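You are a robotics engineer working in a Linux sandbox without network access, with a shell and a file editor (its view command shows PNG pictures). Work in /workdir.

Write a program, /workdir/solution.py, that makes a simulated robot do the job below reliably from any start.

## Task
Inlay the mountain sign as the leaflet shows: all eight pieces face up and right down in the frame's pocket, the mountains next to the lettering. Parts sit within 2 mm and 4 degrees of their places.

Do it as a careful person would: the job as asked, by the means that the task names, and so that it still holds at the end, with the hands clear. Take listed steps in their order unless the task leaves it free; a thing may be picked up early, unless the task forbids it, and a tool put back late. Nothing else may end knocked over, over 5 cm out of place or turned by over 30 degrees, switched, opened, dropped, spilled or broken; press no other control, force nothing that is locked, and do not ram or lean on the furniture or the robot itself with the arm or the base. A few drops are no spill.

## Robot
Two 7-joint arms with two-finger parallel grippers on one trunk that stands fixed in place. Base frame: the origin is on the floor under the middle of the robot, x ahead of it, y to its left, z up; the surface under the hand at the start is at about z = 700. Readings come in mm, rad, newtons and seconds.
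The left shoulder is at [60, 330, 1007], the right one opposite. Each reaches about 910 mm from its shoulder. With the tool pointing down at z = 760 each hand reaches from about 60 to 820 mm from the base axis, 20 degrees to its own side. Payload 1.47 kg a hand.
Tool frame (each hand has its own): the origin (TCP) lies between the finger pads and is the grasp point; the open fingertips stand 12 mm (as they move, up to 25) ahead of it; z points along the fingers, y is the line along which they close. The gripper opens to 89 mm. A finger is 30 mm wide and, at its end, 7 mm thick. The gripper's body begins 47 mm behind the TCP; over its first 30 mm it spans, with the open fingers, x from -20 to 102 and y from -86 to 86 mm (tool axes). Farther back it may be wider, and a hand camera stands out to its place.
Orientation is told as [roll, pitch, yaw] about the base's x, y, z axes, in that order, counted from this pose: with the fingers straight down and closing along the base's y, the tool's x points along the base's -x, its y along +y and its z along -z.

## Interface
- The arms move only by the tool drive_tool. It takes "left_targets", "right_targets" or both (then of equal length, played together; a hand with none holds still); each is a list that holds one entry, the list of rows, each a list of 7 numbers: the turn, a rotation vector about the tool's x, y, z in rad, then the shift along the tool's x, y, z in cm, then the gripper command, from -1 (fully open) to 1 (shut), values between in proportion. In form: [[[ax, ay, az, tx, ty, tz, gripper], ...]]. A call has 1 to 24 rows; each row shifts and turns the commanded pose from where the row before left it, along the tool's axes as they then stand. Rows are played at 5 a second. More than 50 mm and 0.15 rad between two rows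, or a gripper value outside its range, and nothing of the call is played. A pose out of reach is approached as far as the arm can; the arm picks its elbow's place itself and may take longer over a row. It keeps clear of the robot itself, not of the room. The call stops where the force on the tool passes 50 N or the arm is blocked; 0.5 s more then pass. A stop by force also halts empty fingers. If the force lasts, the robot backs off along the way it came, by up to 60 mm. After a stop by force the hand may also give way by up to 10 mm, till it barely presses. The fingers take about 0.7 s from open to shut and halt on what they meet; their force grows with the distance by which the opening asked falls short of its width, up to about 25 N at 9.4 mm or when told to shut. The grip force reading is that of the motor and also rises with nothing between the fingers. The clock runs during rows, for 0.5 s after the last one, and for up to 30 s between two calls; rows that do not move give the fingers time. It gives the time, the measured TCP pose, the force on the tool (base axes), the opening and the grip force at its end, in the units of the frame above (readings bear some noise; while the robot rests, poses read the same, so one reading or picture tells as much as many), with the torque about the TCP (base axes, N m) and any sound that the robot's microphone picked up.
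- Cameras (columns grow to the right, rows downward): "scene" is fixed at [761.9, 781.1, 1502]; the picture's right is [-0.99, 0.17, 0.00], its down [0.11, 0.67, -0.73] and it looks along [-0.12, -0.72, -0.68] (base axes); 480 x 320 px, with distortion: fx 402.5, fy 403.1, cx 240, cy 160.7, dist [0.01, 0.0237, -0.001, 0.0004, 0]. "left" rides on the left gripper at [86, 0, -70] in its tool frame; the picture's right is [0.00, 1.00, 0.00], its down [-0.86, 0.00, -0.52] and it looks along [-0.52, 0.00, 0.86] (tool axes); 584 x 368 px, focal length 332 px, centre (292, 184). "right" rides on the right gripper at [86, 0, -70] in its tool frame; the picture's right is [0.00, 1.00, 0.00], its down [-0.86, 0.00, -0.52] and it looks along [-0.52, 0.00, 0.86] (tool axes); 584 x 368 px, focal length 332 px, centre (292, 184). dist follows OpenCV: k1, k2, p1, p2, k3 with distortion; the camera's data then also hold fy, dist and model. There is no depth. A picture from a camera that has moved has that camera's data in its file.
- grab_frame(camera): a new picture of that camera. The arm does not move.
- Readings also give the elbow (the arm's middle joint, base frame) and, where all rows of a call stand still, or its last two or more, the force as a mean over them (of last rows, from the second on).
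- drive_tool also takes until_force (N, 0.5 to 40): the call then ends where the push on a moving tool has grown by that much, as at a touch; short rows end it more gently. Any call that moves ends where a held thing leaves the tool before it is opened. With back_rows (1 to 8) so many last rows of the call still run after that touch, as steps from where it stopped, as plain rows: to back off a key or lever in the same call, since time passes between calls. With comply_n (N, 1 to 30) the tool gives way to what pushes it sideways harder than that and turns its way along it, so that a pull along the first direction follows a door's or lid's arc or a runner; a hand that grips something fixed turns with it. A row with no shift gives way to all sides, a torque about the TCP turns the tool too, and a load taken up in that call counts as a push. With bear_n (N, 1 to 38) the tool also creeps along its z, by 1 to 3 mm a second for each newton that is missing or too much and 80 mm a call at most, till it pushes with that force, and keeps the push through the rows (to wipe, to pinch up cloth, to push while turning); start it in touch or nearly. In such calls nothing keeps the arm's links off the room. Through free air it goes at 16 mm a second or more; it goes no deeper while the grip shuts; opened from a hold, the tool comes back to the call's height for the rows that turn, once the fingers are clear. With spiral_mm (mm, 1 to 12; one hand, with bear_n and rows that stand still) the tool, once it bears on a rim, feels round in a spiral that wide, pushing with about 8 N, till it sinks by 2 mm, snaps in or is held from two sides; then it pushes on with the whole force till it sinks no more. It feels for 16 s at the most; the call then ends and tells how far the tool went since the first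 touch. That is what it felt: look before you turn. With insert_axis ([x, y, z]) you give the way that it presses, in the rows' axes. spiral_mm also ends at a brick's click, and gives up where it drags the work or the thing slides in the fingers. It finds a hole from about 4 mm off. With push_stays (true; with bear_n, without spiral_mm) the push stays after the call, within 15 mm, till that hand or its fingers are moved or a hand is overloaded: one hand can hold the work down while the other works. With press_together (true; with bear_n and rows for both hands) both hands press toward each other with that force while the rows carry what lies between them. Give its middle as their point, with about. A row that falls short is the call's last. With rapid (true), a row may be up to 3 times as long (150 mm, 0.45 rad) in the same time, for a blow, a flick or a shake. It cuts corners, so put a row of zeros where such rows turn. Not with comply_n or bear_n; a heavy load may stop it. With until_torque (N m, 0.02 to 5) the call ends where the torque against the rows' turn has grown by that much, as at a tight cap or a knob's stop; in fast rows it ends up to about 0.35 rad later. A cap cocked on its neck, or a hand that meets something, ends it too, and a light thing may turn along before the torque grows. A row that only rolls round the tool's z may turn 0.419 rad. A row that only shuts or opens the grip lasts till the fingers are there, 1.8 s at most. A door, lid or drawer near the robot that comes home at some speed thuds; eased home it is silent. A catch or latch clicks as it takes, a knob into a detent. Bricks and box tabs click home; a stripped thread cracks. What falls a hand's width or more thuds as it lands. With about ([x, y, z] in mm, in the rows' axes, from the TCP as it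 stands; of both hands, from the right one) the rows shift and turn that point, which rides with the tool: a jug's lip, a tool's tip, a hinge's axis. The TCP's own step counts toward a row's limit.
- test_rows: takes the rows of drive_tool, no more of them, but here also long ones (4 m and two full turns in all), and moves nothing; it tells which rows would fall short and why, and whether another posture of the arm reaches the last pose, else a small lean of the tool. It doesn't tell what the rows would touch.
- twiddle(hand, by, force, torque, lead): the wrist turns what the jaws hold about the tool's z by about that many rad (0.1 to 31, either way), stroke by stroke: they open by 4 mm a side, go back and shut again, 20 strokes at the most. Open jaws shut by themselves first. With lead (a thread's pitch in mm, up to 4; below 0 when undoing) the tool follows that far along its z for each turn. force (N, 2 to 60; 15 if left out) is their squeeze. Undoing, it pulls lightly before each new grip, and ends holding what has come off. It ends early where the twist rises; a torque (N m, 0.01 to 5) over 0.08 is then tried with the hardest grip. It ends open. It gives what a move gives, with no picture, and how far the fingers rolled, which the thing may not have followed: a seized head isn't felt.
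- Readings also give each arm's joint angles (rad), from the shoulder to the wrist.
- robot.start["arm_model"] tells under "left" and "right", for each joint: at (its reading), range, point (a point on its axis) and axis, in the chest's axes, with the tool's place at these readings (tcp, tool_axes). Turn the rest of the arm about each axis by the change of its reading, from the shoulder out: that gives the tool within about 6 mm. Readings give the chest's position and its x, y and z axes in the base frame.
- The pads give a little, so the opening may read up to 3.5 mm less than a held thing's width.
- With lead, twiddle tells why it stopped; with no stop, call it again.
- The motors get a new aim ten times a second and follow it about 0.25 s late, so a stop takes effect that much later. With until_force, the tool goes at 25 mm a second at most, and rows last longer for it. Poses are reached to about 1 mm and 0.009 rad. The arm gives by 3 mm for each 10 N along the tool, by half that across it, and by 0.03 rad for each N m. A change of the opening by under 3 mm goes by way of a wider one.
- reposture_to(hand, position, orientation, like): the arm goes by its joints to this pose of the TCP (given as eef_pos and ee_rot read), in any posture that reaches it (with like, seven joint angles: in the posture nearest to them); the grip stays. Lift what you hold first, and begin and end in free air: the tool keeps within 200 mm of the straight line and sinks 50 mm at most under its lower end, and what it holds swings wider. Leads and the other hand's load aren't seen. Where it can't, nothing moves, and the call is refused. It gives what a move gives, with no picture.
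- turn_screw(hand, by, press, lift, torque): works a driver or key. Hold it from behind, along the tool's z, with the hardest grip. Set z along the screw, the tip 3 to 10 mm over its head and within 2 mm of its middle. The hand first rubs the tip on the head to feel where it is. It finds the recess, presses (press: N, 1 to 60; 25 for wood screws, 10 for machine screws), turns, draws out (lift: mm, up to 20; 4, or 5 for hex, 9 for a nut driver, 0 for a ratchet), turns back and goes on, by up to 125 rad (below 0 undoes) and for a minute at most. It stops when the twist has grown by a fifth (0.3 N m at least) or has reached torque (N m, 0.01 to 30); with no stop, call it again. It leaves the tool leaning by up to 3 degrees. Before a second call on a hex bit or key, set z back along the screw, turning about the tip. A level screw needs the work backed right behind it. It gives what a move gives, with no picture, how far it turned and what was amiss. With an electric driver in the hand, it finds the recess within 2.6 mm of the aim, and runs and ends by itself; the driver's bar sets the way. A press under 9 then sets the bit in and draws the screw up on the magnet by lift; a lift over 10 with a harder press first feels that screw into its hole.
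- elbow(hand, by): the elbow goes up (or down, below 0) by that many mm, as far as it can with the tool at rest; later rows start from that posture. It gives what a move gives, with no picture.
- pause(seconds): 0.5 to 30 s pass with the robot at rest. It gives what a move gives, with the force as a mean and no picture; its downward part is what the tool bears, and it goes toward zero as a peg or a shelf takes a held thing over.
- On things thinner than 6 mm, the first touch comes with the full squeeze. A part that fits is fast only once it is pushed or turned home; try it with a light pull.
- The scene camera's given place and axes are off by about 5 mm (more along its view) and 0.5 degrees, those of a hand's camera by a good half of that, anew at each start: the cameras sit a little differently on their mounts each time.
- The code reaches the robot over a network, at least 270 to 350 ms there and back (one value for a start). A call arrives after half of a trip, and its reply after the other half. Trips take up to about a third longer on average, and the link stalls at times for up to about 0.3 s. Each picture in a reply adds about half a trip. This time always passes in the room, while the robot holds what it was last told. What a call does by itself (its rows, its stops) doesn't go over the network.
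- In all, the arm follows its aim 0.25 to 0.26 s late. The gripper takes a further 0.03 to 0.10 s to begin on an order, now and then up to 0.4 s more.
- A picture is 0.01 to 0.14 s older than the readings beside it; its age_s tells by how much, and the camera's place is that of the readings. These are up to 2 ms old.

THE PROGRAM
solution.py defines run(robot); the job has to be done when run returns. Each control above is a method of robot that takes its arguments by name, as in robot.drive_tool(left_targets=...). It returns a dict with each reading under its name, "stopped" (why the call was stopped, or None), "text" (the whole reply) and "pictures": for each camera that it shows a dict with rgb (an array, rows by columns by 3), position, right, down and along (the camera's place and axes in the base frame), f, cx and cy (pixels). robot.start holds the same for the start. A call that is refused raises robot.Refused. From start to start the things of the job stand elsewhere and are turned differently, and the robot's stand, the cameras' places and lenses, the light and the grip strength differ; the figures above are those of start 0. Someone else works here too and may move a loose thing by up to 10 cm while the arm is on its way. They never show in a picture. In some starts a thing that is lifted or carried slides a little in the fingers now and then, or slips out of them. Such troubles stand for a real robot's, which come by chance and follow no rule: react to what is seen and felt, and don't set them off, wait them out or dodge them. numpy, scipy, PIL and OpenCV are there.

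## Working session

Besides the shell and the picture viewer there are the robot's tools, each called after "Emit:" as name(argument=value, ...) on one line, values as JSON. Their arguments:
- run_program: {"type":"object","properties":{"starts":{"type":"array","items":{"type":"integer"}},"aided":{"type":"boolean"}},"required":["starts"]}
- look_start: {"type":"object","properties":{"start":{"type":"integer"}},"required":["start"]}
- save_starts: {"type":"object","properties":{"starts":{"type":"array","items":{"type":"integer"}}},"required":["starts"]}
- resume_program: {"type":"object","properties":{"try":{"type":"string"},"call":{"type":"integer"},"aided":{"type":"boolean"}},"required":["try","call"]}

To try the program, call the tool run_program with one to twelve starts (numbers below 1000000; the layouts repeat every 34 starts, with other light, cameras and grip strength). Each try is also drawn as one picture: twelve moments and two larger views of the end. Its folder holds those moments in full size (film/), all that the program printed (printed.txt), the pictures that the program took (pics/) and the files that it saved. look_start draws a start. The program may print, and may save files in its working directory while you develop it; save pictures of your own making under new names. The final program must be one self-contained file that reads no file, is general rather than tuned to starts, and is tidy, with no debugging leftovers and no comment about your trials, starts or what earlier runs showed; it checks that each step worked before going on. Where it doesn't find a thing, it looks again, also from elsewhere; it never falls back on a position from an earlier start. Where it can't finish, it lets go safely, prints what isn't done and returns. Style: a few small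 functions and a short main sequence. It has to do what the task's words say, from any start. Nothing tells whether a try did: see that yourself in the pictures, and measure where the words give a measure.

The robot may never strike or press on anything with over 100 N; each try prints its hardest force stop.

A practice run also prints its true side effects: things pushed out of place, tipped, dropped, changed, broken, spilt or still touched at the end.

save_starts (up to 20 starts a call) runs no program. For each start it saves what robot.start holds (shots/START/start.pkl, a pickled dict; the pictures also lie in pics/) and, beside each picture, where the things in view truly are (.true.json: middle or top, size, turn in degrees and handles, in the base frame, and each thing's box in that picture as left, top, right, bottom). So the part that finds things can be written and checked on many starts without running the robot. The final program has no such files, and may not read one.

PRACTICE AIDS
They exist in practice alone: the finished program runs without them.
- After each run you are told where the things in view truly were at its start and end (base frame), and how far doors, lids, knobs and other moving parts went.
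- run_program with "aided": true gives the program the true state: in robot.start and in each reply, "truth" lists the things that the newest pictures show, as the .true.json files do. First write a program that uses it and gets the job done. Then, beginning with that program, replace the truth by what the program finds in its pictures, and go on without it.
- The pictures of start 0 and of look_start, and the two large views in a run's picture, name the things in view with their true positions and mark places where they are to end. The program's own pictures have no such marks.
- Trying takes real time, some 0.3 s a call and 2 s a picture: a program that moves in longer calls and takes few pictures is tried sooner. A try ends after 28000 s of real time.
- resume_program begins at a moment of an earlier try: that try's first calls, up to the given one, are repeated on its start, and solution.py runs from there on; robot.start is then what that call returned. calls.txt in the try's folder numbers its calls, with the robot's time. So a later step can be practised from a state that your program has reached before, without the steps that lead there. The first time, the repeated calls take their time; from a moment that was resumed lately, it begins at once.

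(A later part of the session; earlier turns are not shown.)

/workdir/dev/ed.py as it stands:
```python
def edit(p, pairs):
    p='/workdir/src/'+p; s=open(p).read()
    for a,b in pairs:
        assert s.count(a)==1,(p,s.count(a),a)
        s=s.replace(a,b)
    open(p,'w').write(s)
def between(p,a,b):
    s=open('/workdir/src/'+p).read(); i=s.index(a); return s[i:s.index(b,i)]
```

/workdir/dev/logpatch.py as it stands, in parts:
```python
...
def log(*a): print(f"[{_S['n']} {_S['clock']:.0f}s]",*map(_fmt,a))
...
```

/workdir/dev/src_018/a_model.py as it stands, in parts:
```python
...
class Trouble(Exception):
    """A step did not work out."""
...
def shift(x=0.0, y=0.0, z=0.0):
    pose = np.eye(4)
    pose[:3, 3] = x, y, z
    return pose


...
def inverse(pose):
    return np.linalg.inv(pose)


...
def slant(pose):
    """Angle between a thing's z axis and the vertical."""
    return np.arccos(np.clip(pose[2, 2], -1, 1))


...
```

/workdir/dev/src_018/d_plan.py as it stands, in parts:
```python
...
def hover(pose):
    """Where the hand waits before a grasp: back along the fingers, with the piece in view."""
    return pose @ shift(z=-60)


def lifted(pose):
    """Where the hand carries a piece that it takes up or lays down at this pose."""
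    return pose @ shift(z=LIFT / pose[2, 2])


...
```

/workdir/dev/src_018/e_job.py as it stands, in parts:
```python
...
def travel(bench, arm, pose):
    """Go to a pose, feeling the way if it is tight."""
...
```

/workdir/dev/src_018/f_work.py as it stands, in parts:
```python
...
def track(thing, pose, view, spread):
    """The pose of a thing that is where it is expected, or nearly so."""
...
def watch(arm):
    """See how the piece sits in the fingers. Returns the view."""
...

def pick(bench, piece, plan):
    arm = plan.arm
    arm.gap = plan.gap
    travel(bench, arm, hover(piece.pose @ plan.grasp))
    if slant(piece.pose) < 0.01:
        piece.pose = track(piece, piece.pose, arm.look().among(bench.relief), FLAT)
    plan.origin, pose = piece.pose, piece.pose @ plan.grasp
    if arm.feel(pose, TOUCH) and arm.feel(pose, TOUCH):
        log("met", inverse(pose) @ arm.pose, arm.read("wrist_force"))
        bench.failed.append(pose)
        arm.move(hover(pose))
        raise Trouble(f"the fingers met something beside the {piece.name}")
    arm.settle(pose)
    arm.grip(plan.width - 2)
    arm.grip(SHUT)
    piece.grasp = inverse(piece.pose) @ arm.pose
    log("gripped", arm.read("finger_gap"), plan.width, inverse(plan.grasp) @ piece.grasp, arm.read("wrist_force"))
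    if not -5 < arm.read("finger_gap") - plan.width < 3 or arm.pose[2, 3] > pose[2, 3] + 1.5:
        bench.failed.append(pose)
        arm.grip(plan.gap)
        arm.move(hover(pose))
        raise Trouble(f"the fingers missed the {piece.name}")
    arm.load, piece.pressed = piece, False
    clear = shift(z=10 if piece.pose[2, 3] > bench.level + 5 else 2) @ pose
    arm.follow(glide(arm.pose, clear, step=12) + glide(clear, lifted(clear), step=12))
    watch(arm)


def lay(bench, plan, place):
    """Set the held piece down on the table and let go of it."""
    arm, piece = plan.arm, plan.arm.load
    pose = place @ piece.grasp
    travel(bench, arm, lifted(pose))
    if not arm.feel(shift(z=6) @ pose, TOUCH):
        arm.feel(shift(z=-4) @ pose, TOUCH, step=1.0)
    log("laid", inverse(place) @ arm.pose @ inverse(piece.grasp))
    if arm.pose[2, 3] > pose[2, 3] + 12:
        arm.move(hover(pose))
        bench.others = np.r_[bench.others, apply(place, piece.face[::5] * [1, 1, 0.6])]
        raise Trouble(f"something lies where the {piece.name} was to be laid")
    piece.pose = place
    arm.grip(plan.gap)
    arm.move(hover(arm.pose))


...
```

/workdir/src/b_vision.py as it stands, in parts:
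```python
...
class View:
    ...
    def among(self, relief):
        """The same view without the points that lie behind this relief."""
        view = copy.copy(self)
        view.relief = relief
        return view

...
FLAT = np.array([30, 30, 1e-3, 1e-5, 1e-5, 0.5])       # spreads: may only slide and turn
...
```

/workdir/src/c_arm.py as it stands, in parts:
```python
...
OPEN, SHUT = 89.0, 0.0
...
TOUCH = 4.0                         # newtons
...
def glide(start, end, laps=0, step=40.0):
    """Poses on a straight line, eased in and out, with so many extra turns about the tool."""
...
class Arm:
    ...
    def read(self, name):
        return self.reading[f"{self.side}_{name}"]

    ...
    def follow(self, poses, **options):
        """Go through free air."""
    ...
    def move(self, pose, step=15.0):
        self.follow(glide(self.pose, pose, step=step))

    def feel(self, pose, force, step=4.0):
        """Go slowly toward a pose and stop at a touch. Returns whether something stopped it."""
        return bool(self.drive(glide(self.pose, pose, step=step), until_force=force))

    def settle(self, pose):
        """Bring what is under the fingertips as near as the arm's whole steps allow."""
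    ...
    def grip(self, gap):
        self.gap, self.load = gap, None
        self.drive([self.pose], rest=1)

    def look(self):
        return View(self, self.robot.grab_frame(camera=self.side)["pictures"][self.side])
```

View /workdir/runs/021_start15/film.png

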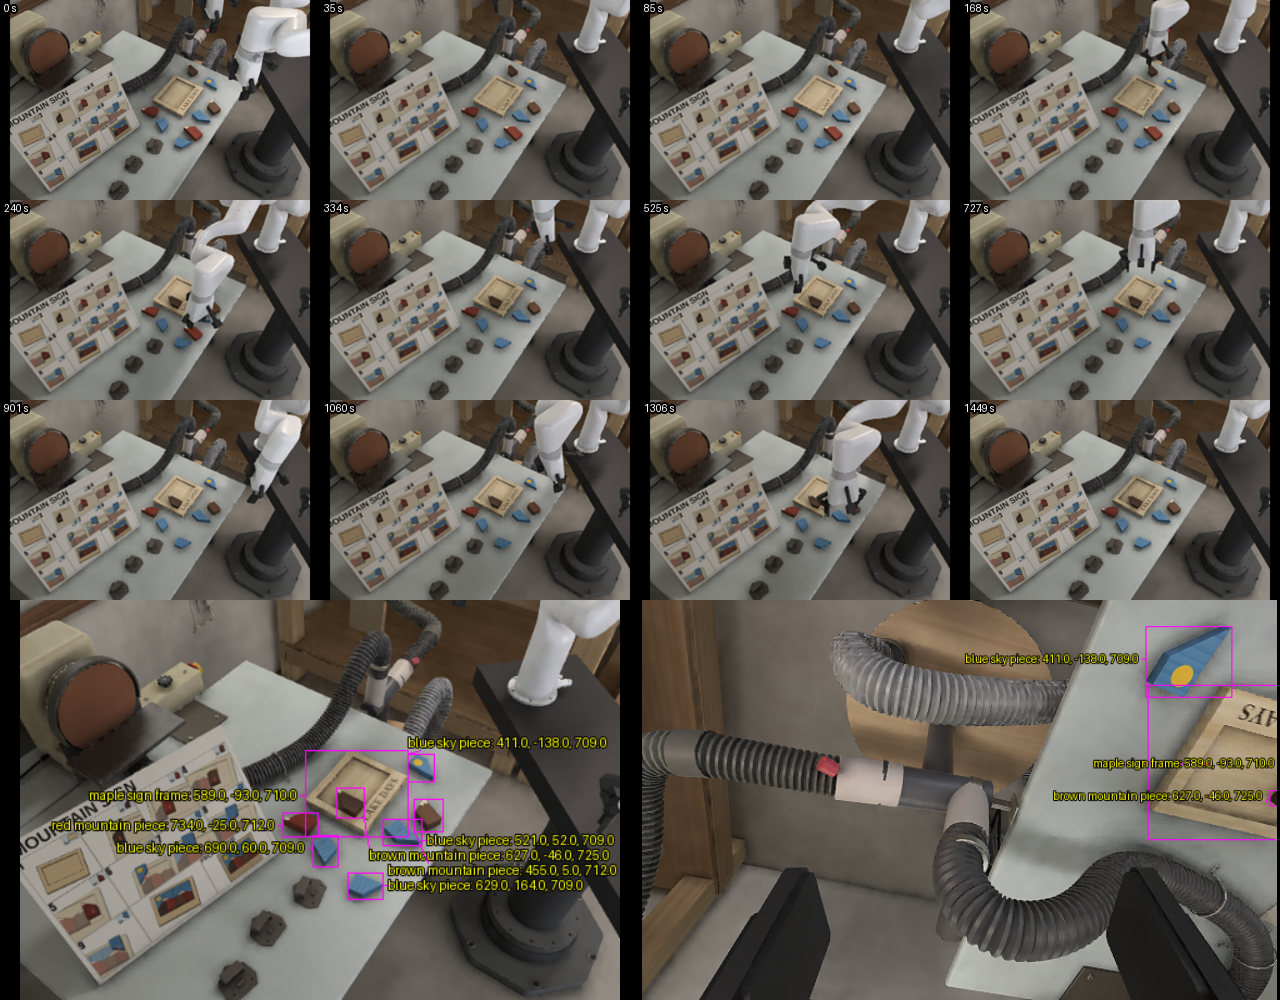

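```bash
cd /workdir && sed -n 130,143p runs/021_start15/calls.txt; cat > solution.py <<'E'
def run(robot):
    print(robot.start.get("text"))
    robot.grab_frame(camera="right")
    robot.grab_frame(camera="scene")
E
```

```text
130 229.4 s grab_frame
131 236.5 s test_rows
132 239.5 s drive_tool
133 239.9 s grab_frame
134 244.4 s drive_tool
135 245.4 s drive_tool
136 246.5 s drive_tool
137 247.6 s drive_tool
138 249.2 s drive_tool
139 250.9 s drive_tool
140 252.7 s drive_tool
141 255.3 s drive_tool
142 255.8 s test_rows
143 258.4 s drive_tool
```

Emit:
resume_program(try="021_start15", call=134)

```text
start 15: the program ran to its end; ended at 241 s after 2 calls; force stops 0; side effects: none; picture: runs/022_start15/film.png
truly, at the start (base frame, mm): maple sign frame middle [589.0, -93.0, 710.0], turned -134.0 degrees; brown mountain piece middle [495.0, -245.0, 712.0], turned -154.0 degrees; blue sky piece middle [411.0, -138.0, 709.0], turned -140.0 degrees; red mountain piece middle [574.0, 116.0, 712.0], turned -153.0 degrees; blue sky piece middle [629.0, 164.0, 709.0], turned -125.0 degrees; brown mountain piece middle [455.0, 5.0, 712.0], turned -161.0 degrees; blue sky piece middle [690.0, 60.0, 709.0], turned -163.0 degrees; red mountain piece middle [734.0, -25.0, 712.0], turned -131.0 degrees; blue sky piece middle [521.0, 52.0, 709.0], turned -153.0 degrees; cast cap lifter middle [745.0, 147.0, 711.0], turned -121.0 degrees
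truly, at the end (base frame, mm): maple sign frame middle [589.0, -93.0, 710.0], turned -134.0 degrees; brown mountain piece middle [627.0, -46.0, 725.0], turned -134.0 degrees; blue sky piece middle [411.0, -138.0, 709.0], turned -140.0 degrees; red mountain piece middle [561.0, 143.0, 712.0], turned -152.0 degrees; blue sky piece middle [629.0, 164.0, 709.0], turned -125.0 degrees; brown mountain piece middle [455.0, 5.0, 712.0], turned -161.0 degrees; blue sky piece middle [690.0, 60.0, 709.0], turned -163.0 degrees; red mountain piece middle [734.0, -25.0, 712.0], turned -131.0 degrees; blue sky piece middle [521.0, 52.0, 709.0], turned -153.0 degrees; cast cap lifter middle [745.0, 147.0, 711.0], turned -121.0 degrees; cast cap lifter middle [837.0, 210.0, 711.0], turned -133.0 degrees; cast cap lifter middle [900.0, 302.0, 711.0], turned -145.0 degrees; leaflet middle [1014.0, 76.0, 833.0], turned -147.0 degrees
clock: 239.6
left_eef_pos: [309.6, 346.8, 1038.2]
left_ee_rot: [-0.002, -0.003, 0.525]
left_wrist_force: [0.0, -0.4, 0.3]
left_wrist_torque: [0.01, 0.04, 0.01]
left_finger_gap: 88.9
left_grip_force: 0.1
left_joint angles: [0.325, -0.845, -0.262, 2.489, -0.197, 1.478, -2.45]
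left_elbow: [-111.8, 401.2, 1239.9]
right_eef_pos: [571.5, 122.0, 742.5]
right_ee_rot: [0.0, -0.004, -1.096]
right_wrist_force: [-0.8, -0.2, 0.4]
right_wrist_torque: [-0.01, 0.01, 0.0]
right_finger_gap: 57.7
right_grip_force: 0.1
right_joint angles: [0.595, 1.044, 0.22, 1.117, -0.229, 1.004, -1.215]
right_elbow: [285.9, -162.5, 1110.4]
right joints allow a turn about the tool's z of: [4.712, -2.094]
chest position: [-0.1, -0.0, 1006.9]
chest axes: [[1.0, 0.0, 0.0], [0.0, 1.0, 0.0], [0.0, 0.0, 1.0]]
```

```bash
cd /workdir && ls runs/022_start15/pics && python3 - <<'E'
import cv2,numpy as np,glob
a=cv2.imread('runs/021_start15/pics/133_right.png'); 
fs=sorted(glob.glob('runs/022_start15/pics/*_right.png')); b=cv2.imread(fs[-1])
c=cv2.imread(sorted(glob.glob('runs/022_start15/pics/*_scene.png'))[-1]); c=cv2.resize(c,(552,368))
cv2.imwrite('dev/m.png',np.hstack([a,b,c]))
E
```

```text
162_right.json
162_right.png
163_scene.json
163_scene.png[ WARN:0@0.037] global loadsave.cpp:275 findDecoder imread_('runs/021_start15/pics/133_right.png'): can't open/read file: check file path/integrity
Traceback (most recent call last):
  File "<stdin>", line 5, in <module>
ValueError: all the input arrays must have same number of dimensions, but the array at index 0 has 1 dimension(s) and the array at index 1 has 3 dimension(s)
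```

View /workdir/dev/m.png

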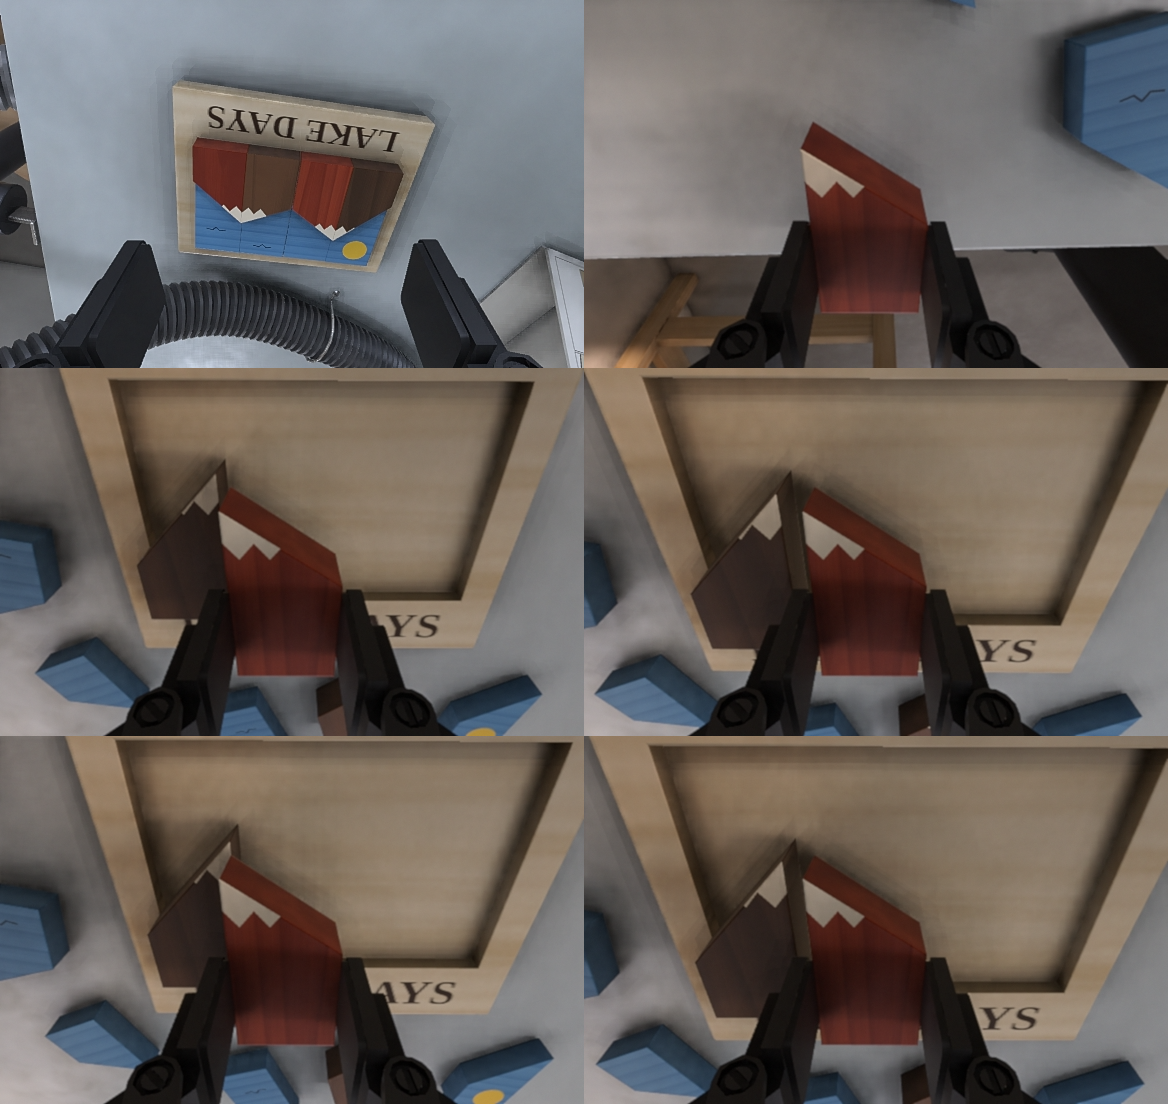

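```bash
cd /workdir && python3 - <<'E'
import cv2,numpy as np,glob
b=cv2.imread('runs/022_start15/pics/162_right.png')
c=cv2.imread('runs/022_start15/pics/163_scene.png'); c=cv2.resize(c,(552,368))
cv2.imwrite('dev/m.png',np.hstack([b,c]))
E
```

```text
(no output)
```

View /workdir/dev/m.png

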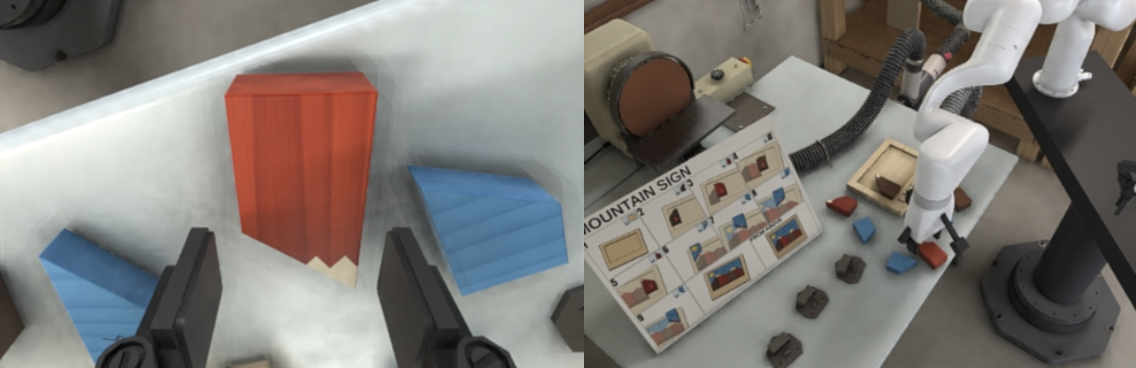

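Emit:
resume_program(try="021_start15", call=138)

```text
start 15: the program ran to its end; ended at 245 s after 2 calls; force stops 0; side effects: sign hill is still touched; picture: runs/023_start15/film.png
truly, at the start (base frame, mm): maple sign frame middle [589.0, -93.0, 710.0], turned -134.0 degrees; brown mountain piece middle [495.0, -245.0, 712.0], turned -154.0 degrees; blue sky piece middle [411.0, -138.0, 709.0], turned -140.0 degrees; red mountain piece middle [574.0, 116.0, 712.0], turned -153.0 degrees; blue sky piece middle [629.0, 164.0, 709.0], turned -125.0 degrees; brown mountain piece middle [455.0, 5.0, 712.0], turned -161.0 degrees; blue sky piece middle [690.0, 60.0, 709.0], turned -163.0 degrees; red mountain piece middle [734.0, -25.0, 712.0], turned -131.0 degrees; blue sky piece middle [521.0, 52.0, 709.0], turned -153.0 degrees; cast cap lifter middle [745.0, 147.0, 711.0], turned -121.0 degrees
truly, at the end (base frame, mm): maple sign frame middle [589.0, -93.0, 710.0], turned -134.0 degrees; brown mountain piece middle [627.0, -46.0, 725.0], turned -134.0 degrees; red mountain piece middle [558.0, 143.0, 712.0], turned -154.0 degrees; blue sky piece middle [629.0, 164.0, 709.0], turned -125.0 degrees; brown mountain piece middle [455.0, 5.0, 712.0], turned -161.0 degrees; blue sky piece middle [690.0, 60.0, 709.0], turned -163.0 degrees; red mountain piece middle [734.0, -25.0, 712.0], turned -131.0 degrees; blue sky piece middle [521.0, 52.0, 709.0], turned -153.0 degrees; cast cap lifter middle [745.0, 147.0, 711.0], turned -121.0 degrees; cast cap lifter middle [837.0, 210.0, 711.0], turned -133.0 degrees; cast cap lifter middle [900.0, 302.0, 711.0], turned -145.0 degrees; leaflet middle [1014.0, 76.0, 833.0], turned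 -147.0 degrees
clock: 244.3
left_eef_pos: [309.6, 346.8, 1038.2]
left_ee_rot: [-0.002, -0.003, 0.525]
left_wrist_force: [0.0, -0.4, 0.3]
left_mean force: [0.08, 0.29, 0.05]
left_wrist_torque: [0.02, -0.01, -0.01]
left_finger_gap: 88.9
left_grip_force: 0.0
left_joint angles: [0.325, -0.845, -0.262, 2.489, -0.197, 1.478, -2.45]
left_elbow: [-112.1, 397.0, 1238.4]
right_eef_pos: [570.3, 121.0, 741.8]
right_ee_rot: [0.0, -0.004, -1.096]
right_wrist_force: [-0.2, 0.2, 0.1]
right_mean force: [0.13, -0.12, 0.11]
right_wrist_torque: [0.02, 0.01, -0.03]
right_finger_gap: 37.5
right_grip_force: 0.3
right_joint angles: [0.592, 1.037, 0.22, 1.133, -0.229, 0.995, -1.213]
right_elbow: [285.7, -163.8, 1113.4]
right joints allow a turn about the tool's z of: [4.712, -2.094]
chest position: [-0.1, -0.0, 1006.9]
chest axes: [[1.0, 0.0, 0.0], [0.0, 1.0, 0.0], [0.0, 0.0, 1.0]]
```

Emit:
resume_program(try="021_start15", call=139)

```text
start 15: the program ran to its end; ended at 247 s after 2 calls; force stops 0; side effects: none; picture: runs/024_start15/film.png
truly, at the start (base frame, mm): maple sign frame middle [589.0, -93.0, 710.0], turned -134.0 degrees; brown mountain piece middle [495.0, -245.0, 712.0], turned -154.0 degrees; blue sky piece middle [411.0, -138.0, 709.0], turned -140.0 degrees; red mountain piece middle [574.0, 116.0, 712.0], turned -153.0 degrees; blue sky piece middle [629.0, 164.0, 709.0], turned -125.0 degrees; brown mountain piece middle [455.0, 5.0, 712.0], turned -161.0 degrees; blue sky piece middle [690.0, 60.0, 709.0], turned -163.0 degrees; red mountain piece middle [734.0, -25.0, 712.0], turned -131.0 degrees; blue sky piece middle [521.0, 52.0, 709.0], turned -153.0 degrees; cast cap lifter middle [745.0, 147.0, 711.0], turned -121.0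 degrees
truly, at the end (base frame, mm): maple sign frame middle [589.0, -93.0, 710.0], turned -134.0 degrees; brown mountain piece middle [627.0, -46.0, 725.0], turned -134.0 degrees; red mountain piece middle [548.0, 181.0, 712.0], turned 169.0 degrees; blue sky piece middle [629.0, 164.0, 709.0], turned -125.0 degrees; brown mountain piece middle [455.0, 5.0, 712.0], turned -161.0 degrees; blue sky piece middle [690.0, 60.0, 709.0], turned -163.0 degrees; red mountain piece middle [734.0, -25.0, 712.0], turned -131.0 degrees; blue sky piece middle [521.0, 52.0, 709.0], turned -153.0 degrees; cast cap lifter middle [745.0, 147.0, 711.0], turned -121.0 degrees; cast cap lifter middle [837.0, 210.0, 711.0], turned -133.0 degrees; cast cap lifter middle [900.0, 302.0, 711.0], turned -145.0 degrees; leaflet middle [1014.0, 76.0, 833.0], turned -147.0 degrees
clock: 245.9
left_eef_pos: [309.6, 346.8, 1038.2]
left_ee_rot: [-0.002, -0.003, 0.525]
left_wrist_force: [0.0, -0.4, 0.3]
left_mean force: [0.07, 0.26, 0.05]
left_wrist_torque: [0.02, -0.01, -0.01]
left_finger_gap: 88.9
left_grip_force: 0.0
left_joint angles: [0.325, -0.845, -0.262, 2.489, -0.197, 1.478, -2.45]
left_elbow: [-112.1, 397.0, 1238.4]
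right_eef_pos: [570.0, 121.2, 740.9]
right_ee_rot: [-0.006, 0.0, -1.096]
right_wrist_force: [-0.3, 0.2, 0.1]
right_mean force: [0.09, -0.14, 0.2]
right_wrist_torque: [0.02, 0.01, -0.03]
right_finger_gap: 0.0
right_grip_force: 19.9
right_joint angles: [0.59, 1.042, 0.223, 1.126, -0.227, 1.002, -1.216]
right_elbow: [285.7, -163.8, 1112.4]
right joints allow a turn about the tool's z of: [4.712, -2.094]
chest position: [-0.1, -0.0, 1006.9]
chest axes: [[1.0, 0.0, 0.0], [0.0, 1.0, 0.0], [0.0, 0.0, 1.0]]
```

```bash
cd /workdir && for s in 10 21 16 18 19 20 23; do echo "=== $s: entered $(grep -c entered runs/021_start$s/printed.txt) rested $(grep -c rested runs/021_start$s/printed.txt)"; grep -E "rested" runs/021_start$s/printed.txt | cut -c1-120; done; sed -n 30,70p runs/021_start20/printed.txt | cut -c1-170
```

```text
=== 10: entered 9 rested 8
[175 354s] rested <-0.1 -0.8 -7.9 yaw -0.3 tilt -0.1,0.4> -1.38 [0.90 -1.80 -0.20] False
[218 450s] rested <-0.2 -0.5 -1.2 yaw 0.0 tilt 0.1,0.2> 0.45 [1.70 0.00 2.60] False
[245 494s] rested <-0.3 -0.6 -2.3 yaw 0.2 tilt -0.1,0.2> -0.06 [1.60 0.60 -0.50] False
[286 576s] rested <-1.0 -0.1 -1.3 yaw -0.2 tilt -0.1,-0.4> 0.20 [2.40 -1.10 2.50] False
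[331 662s] rested <0.2 -1.2 -7.5 yaw 0.0 tilt 0.1,-0.2> -1.29 [-0.90 0.50 1.30] False
[358 707s] rested <0.0 -1.0 -0.8 yaw 0.1 tilt -0.1,-0.0> 0.10 [1.60 0.70 2.60] False
[397 770s] rested <-0.3 -2.7 -2.0 yaw -0.2 tilt -0.3,0.7> 0.04 [3.00 -0.30 3.80] False
[437 842s] rested <-0.7 -1.3 0.4 yaw 0.0 tilt -0.4,-0.2> -0.33 [-0.60 -0.10 2.40] False
=== 21: entered 8 rested 8
[101 186s] rested <-0.2 -0.8 -7.1 yaw 0.1 tilt 0.1,0.2> -1.28 [1.60 -2.70 -0.50] False
[142 262s] rested <-0.8 -0.6 -1.9 yaw 0.2 tilt 0.0,0.0> 0.08 [1.30 0.20 1.80] True
[178 329s] rested <-1.4 0.4 -2.3 yaw -0.2 tilt 0.1,0.2> 0.19 [2.30 -0.80 1.70] False
[207 383s] rested <-0.5 -0.0 -1.0 yaw 0.1 tilt -0.3,-0.1> 0.07 [1.80 -2.50 3.30] False
[232 427s] rested <0.9 -0.5 -7.1 yaw -0.2 tilt 0.0,-0.0> -0.82 [0.80 2.30 0.30] False
[256 471s] rested <0.7 -1.8 -2.9 yaw 0.0 tilt -0.0,0.2> -0.14 [1.10 -1.80 2.90] False
[280 514s] rested <-0.5 -1.1 -2.6 yaw 0.0 tilt -0.0,0.4> 0.32 [3.50 2.40 2.80] False
[309 565s] rested <-1.4 0.0 -2.0 yaw 0.0 tilt -0.0,0.1> -0.09 [0.10 0.80 2.30] False
=== 16: entered 8 rested 8
[222 393s] rested <0.7 1.2 -7.5 yaw -0.2 tilt -0.1,0.3> -1.30 [-1.00 -1.00 3.30] False
[278 507s] rested <0.1 0.6 -2.2 yaw -0.2 tilt -0.3,0.4> 0.16 [-0.70 -0.60 2.90] True
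[304 555s] rested <-0.4 -0.2 -1.5 yaw 0.0 tilt 0.2,0.1> 0.37 [-1.70 -1.20 4.00] True
[343 636s] rested <-0.1 -0.2 -1.1 yaw -0.0 tilt 0.0,0.0> 0.25 [-0.40 -1.50 1.10] False
[370 684s] rested <0.9 -0.4 -6.1 yaw 0.0 tilt 0.1,-0.2> -0.11 [0.20 -0.90 -0.30] False
[426 794s] rested <0.1 -1.9 -1.6 yaw 0.2 tilt -0.2,0.3> 0.24 [0.50 -3.60 2.50] False
[452 842s] rested <0.4 -1.5 -1.6 yaw -0.0 tilt 0.0,-0.2> 0.48 [0.10 -1.30 4.30] False
[478 888s] rested <-1.4 -0.5 -1.6 yaw 0.4 tilt 0.0,0.2> 0.29 [-1.50 -1.90 2.60] False
=== 18: entered 8 rested 8
[104 194s] rested <0.4 0.5 -5.5 yaw 0.1 tilt 0.3,0.4> -0.02 [0.60 -0.40 2.90] False
[163 317s] rested <-0.6 -0.1 -1.9 yaw -0.3 tilt -0.0,0.0> 0.31 [2.00 -2.90 3.10] False
[193 373s] rested <-0.8 0.1 -0.9 yaw 0.1 tilt -0.2,-0.0> 0.05 [0.70 -2.40 2.50] False
[237 469s] rested <-1.4 1.0 -4.5 yaw -0.2 tilt -0.2,-0.0> -0.15 [2.10 -1.50 2.00] False
[265 520s] rested <1.1 -0.0 -7.2 yaw 0.1 tilt -0.1,-0.0> -1.00 [-0.30 -0.40 -0.30] False
[309 613s] rested <-0.2 -0.4 -2.4 yaw 0.2 tilt -0.1,-0.0> -0.19 [-0.30 -2.70 2.10] False
[383 770s] rested <-0.9 -0.9 -2.4 yaw -0.0 tilt -0.0,0.0> -0.17 [1.90 -3.50 2.20] False
[410 819s] rested <-1.0 -0.8 -2.1 yaw 0.0 tilt -0.1,0.2> -0.22 [-0.80 -2.40 2.30] False
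=== 19: entered 8 rested 8
[121 224s] rested <-0.2 0.2 -6.3 yaw -0.0 tilt 0.0,-0.1> -0.52 [0.60 -3.10 -0.10] False
[143 268s] rested <-0.0 -0.2 0.1 yaw 0.2 tilt -0.2,-0.2> -0.11 [0.50 0.90 0.80] True
[169 314s] rested <-0.9 0.4 -2.4 yaw -0.3 tilt -0.1,-0.1> -0.29 [2.10 -0.70 2.40] False
[210 394s] rested <-0.6 -0.2 -2.0 yaw 0.1 tilt -0.2,-0.3> -0.69 [-0.10 -1.20 3.00] False
[236 441s] rested <1.1 -1.2 -7.3 yaw -0.2 tilt -0.2,-0.0> -1.17 [2.00 0.20 0.30] False
[293 549s] rested <0.3 -0.8 -1.6 yaw 0.1 tilt 0.4,-0.0> -0.48 [0.40 -1.80 0.60] False
[338 640s] rested <-0.8 -0.8 -2.7 yaw -0.2 tilt 0.3,0.2> -0.15 [1.60 -2.20 1.80] False
[366 688s] rested <-1.0 -0.3 -2.4 yaw 0.0 tilt 0.1,-0.2> -0.84 [-1.00 -0.80 3.20] False
=== 20: entered 8 rested 8
[105 193s] rested <0.2 -0.3 -7.3 yaw -0.1 tilt 0.3,0.1> -1.34 [-0.70 -0.50 -0.30] False
[181 366s] rested <0.1 0.5 -2.4 yaw -0.1 tilt -0.1,-0.1> 0.05 [1.30 -3.50 3.20] False
[222 449s] rested <0.1 0.2 -1.7 yaw -0.1 tilt -0.2,0.4> -0.17 [0.50 -2.10 3.20] False
[262 524s] rested <-0.7 -0.0 -1.9 yaw 0.0 tilt -0.2,0.3> -0.09 [1.50 -2.30 2.40] False
[288 569s] rested <1.0 -0.1 -7.6 yaw 0.1 tilt 0.2,0.0> -2.29 [-0.10 0.20 -0.70] False
[345 682s] rested <-0.0 -2.3 -1.7 yaw -0.4 tilt 0.1,0.1> -0.07 [-1.00 -3.30 1.60] False
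[386 766s] rested <-0.3 -1.1 -2.9 yaw 0.2 tilt -0.0,-0.1> -0.05 [-1.60 -0.50 2.70] False
[410 808s] rested <-0.6 -0.2 -1.8 yaw -0.1 tilt -0.3,-0.2> -0.21 [-1.70 -1.20 2.50] False
=== 23: entered 8 rested 8
[109 194s] rested <-0.2 0.3 -7.6 yaw 0.2 tilt -0.2,0.4> -1.62 [-1.00 -1.20 0.00] False
[133 239s] rested <-0.6 0.4 -1.2 yaw 0.2 tilt 0.0,0.3> 0.29 [0.30 -1.50 2.80] False
[156 283s] rested <-0.3 1.2 -1.9 yaw -0.2 tilt -0.0,0.1> 0.06 [-1.70 -1.90 2.90] False
[210 403s] rested <-1.1 -0.6 -2.1 yaw 0.2 tilt 0.3,0.2> 0.10 [-0.10 -0.20 0.90] False
[237 448s] rested <0.9 -0.3 -6.8 yaw -0.1 tilt 0.3,0.0> -0.41 [-0.10 -0.20 0.40] False
[297 564s] rested <0.2 -1.0 -2.4 yaw -0.0 tilt -0.2,0.1> -0.53 [0.20 -2.30 2.70] False
[322 610s] rested <-0.3 -0.8 -1.9 yaw 0.0 tilt -0.2,0.0> -0.20 [-0.80 -0.70 2.20] False
[348 654s] rested <-1.4 0.1 -0.9 yaw -0.1 tilt -0.1,0.1> -0.01 [-0.60 -3.20 0.90] False
[98 181s]   watch brown mountain piece 1 0.87 <0.1 0.2 -0.0 yaw -0.0 tilt -0.0,0.4>
[98 181s]   track frame [0.91] <0.3 0.7 -0.0 yaw 0.0 tilt -0.0,0.0>
[101 185s]   watch brown mountain piece 1 0.87 <0.1 0.0 0.0 yaw -0.0 tilt -0.0,0.1>
[101 185s]   track frame [0.92] <0.2 0.6 0.0 yaw -0.1 tilt 0.0,0.0>
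[103 188s] aimed <1.4 0.9 2.3 yaw -0.1 tilt 0.3,0.1> 8.26 [0.20 0.70 -0.30] False
[104 192s] entered <0.9 1.3 -7.5 yaw -0.2 tilt 0.3,0.2> -1.51 [-0.50 0.20 0.30] False
[105 193s] rested <0.2 -0.3 -7.3 yaw -0.1 tilt 0.3,0.1> -1.34 [-0.70 -0.50 -0.30] False
[109 201s] touched 0.03 [-0.20 0.50 0.50] stopped in row 12 (right hand): the force on the tool changed by as mu
[110 203s] PLAN red mountain piece 2 right 0.00 39.70 57.70 <1.5 0.0 42.6 az 90.0 z 0.00,0.00> None
[112 206s]   at right <615.1 86.8 801.6 az -35.6 z 0.00,-0.00> stretch 619 roll -1.88/-1.73
[113 206s]   track red mountain piece 2 [1.00] <1.1 0.5 0.0 yaw -0.8 tilt 0.0,0.0>
  STOP stopped in row 1 (right hand): the held thing left the tool; the commanded pose is now the measured one
[120 223s] gripped 18.80 39.70 <-2.3 1.6 1.8 yaw -0.1 tilt 0.1,-0.9> [-0.10 0.80 4.90]
Looking again: the fingers missed the red mountain piece 2.
[124 231s]   at right <542.1 -55.1 951.8 az -45.0 z -0.00,-0.00> stretch 517 roll -1.84/-1.73
[125 231s] frame [0.94 0.00 0.00] <619.9 -131.8 699.3 yaw -139.7 tilt 0.0,-0.0>
[127 236s]   at right <613.0 109.6 893.7 az -89.9 z -0.00,0.20> stretch 614 roll -1.02/-0.89
[130 240s]   at right <543.2 126.6 873.8 az -30.2 z 0.13,-0.08> stretch 589 roll -1.74/-1.59
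[133 244s]   at right <619.1 61.8 920.8 az -75.0 z -0.13,0.47> stretch 592 roll -1.59/-1.39
[134 244s]     rank 2.73 0.95 <591.1 30.1 711.7 yaw -125.2 tilt 39.5,0.1>
[134 244s]     rank 2.73 0.95 <591.1 30.1 711.7 yaw -125.2 tilt 39.5,0.1>
[134 244s]     rank 2.73 0.95 <591.1 30.1 711.7 yaw -125.2 tilt 39.5,0.1>
[134 244s]     rank 2.73 0.95 <591.1 30.1 711.7 yaw -125.2 tilt 39.5,0.1>
[134 244s] located red mountain piece 2 2.73 0.95 <591.1 30.1 711.7 yaw -125.2 tilt 39.5,0.1> <-61.2 -129.7 -0.6 yaw 14.5 tilt 39.5,0.1>
[134 244s] found blue sky piece 3 0.92 <699.8 31.5 699.3 yaw -145.3 tilt -0.0,0.0>
[134 244s] found blue sky piece 2 0.91 <697.5 149.3 699.3 yaw -129.3 tilt -0.0,0.0>
[134 244s] found brown mountain piece 3 0.75 <469.0 -34.8 699.3 yaw -44.7 tilt -0.0,-0.0>
[134 244s] PLAN red mountain piece 2 right 1.13 73.56 89.00 <-5.8 6.4 25.2 az -0.0 z -0.69,0.00> <498.0 -267.2 699.3 yaw -139.7 tilt 0.0,0.0>
[136 266s]   at right <609.5 42.8 785.7 az -125.2 z 0.01,-0.00> stretch 588 roll -0.36/-0.30
[142 276s] gripped 73.60 73.56 <-0.1 0.1 -0.6 yaw 0.0 tilt 0.1,0.1> [-0.80 -0.10 -0.10]
[144 279s]   watch red mountain piece 2 0.33 <0.0 0.0 0.0 yaw 0.0 tilt -0.0,-0.0>
[144 279s]   slid? 0.33 0.46 <0.1 0.0 0.0 yaw 0.0 tilt 0.3,-0.0>
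Looking again: the red mountain piece 2 sits badly in the fingers.
[147 292s]   at right <482.0 -288.5 757.7 az -139.6 z 0.53,0.44> stretch 303 roll -2.58/-2.63
[149 299s] laid <-0.1 -0.8 1.8 yaw -0.1 tilt -0.1,-0.1>
[154 311s]   at right <509.5 -132.8 950.0 az 0.4 z 0.00,-0.00> stretch 456 roll -2.73/-2.73
[155 311s] frame [0.91 0.00 0.00] <620.3 -131.4 699.3 yaw -139.7 tilt -0.0,-0.0>
[157 318s]   at right <512.5 -249.0 893.3 az -134.9 z 0.15,0.14> stretch 364 roll -0.78/-0.79
[160 323s]   at right <440.9 -210.7 875.9 az -45.0 z 0.10,-0.11> stretch 328 roll -1.86/-1.85
[164 326s]     rank 2.85 0.92 <497.6 -267.2 699.3 yaw -139.3 tilt 0.0,-0.0>
[164 326s]     rank 2.85 0.92 <497.6 -267.2 699.3 yaw -139.3 tilt 0.0,-0.0>
```

```bash
cd /workdir && python3 - <<'E'
exec(open('dev/ed.py').read())
old=between('f_work.py','def pick(bench','def lay(')
new='''def pick(bench, piece, plan):
    def aim():
        if slant(piece.pose) < 0.01:
            piece.pose = track(piece, piece.pose, arm.look().among(bench.relief), FLAT)
        return piece.pose @ plan.grasp

    arm = plan.arm
    arm.gap = plan.gap
    travel(bench, arm, hover(piece.pose @ plan.grasp))
    pose = aim()
    if arm.feel(pose, TOUCH) and arm.feel(pose, TOUCH):
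        log("met", inverse(pose) @ arm.pose, arm.read("wrist_force"))
        bench.failed.append(pose)
        arm.move(hover(pose))
        raise Trouble(f"the fingers met something beside the {piece.name}")
    pose = aim()                        # shutting on a piece that has moved would fling it away
    arm.settle(pose)
    held = arm.close_on(plan.width)
    plan.origin, piece.grasp = piece.pose, inverse(piece.pose) @ arm.pose
    log("gripped", arm.read("finger_gap"), plan.width, inverse(plan.grasp) @ piece.grasp, arm.read("wrist_force"))
    if not held or arm.pose[2, 3] > pose[2, 3] + 1.5:
        bench.failed.append(pose)
        arm.grip(plan.gap)
        arm.move(hover(pose))
        raise Trouble(f"the fingers missed the {piece.name}")
    arm.load, piece.pressed = piece, False
    clear = shift(z=10 if piece.pose[2, 3] > bench.level + 5 else 2) @ pose
    arm.follow(glide(arm.pose, clear, step=12) + glide(clear, lifted(clear), step=12))
    watch(arm)


'''
edit('f_work.py',[(old,new)])
edit('c_arm.py',[('''    def look(self):
''','''    def close_on(self, width):
        """Grip something so wide, hard only once the fingers feel it. Returns whether they hold it."""
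        for gap in (width - 2, width - 6):
            self.grip(gap)
            log("  gentle", self.read("finger_gap") - gap, self.read("grip_force"))
            if self.read("finger_gap") > gap + 1:
                self.grip(SHUT)
                return -5 < self.read("finger_gap") - width < 3
        return False

    def look(self):
''')])
E
./build.sh
```

```text
(no output)
```

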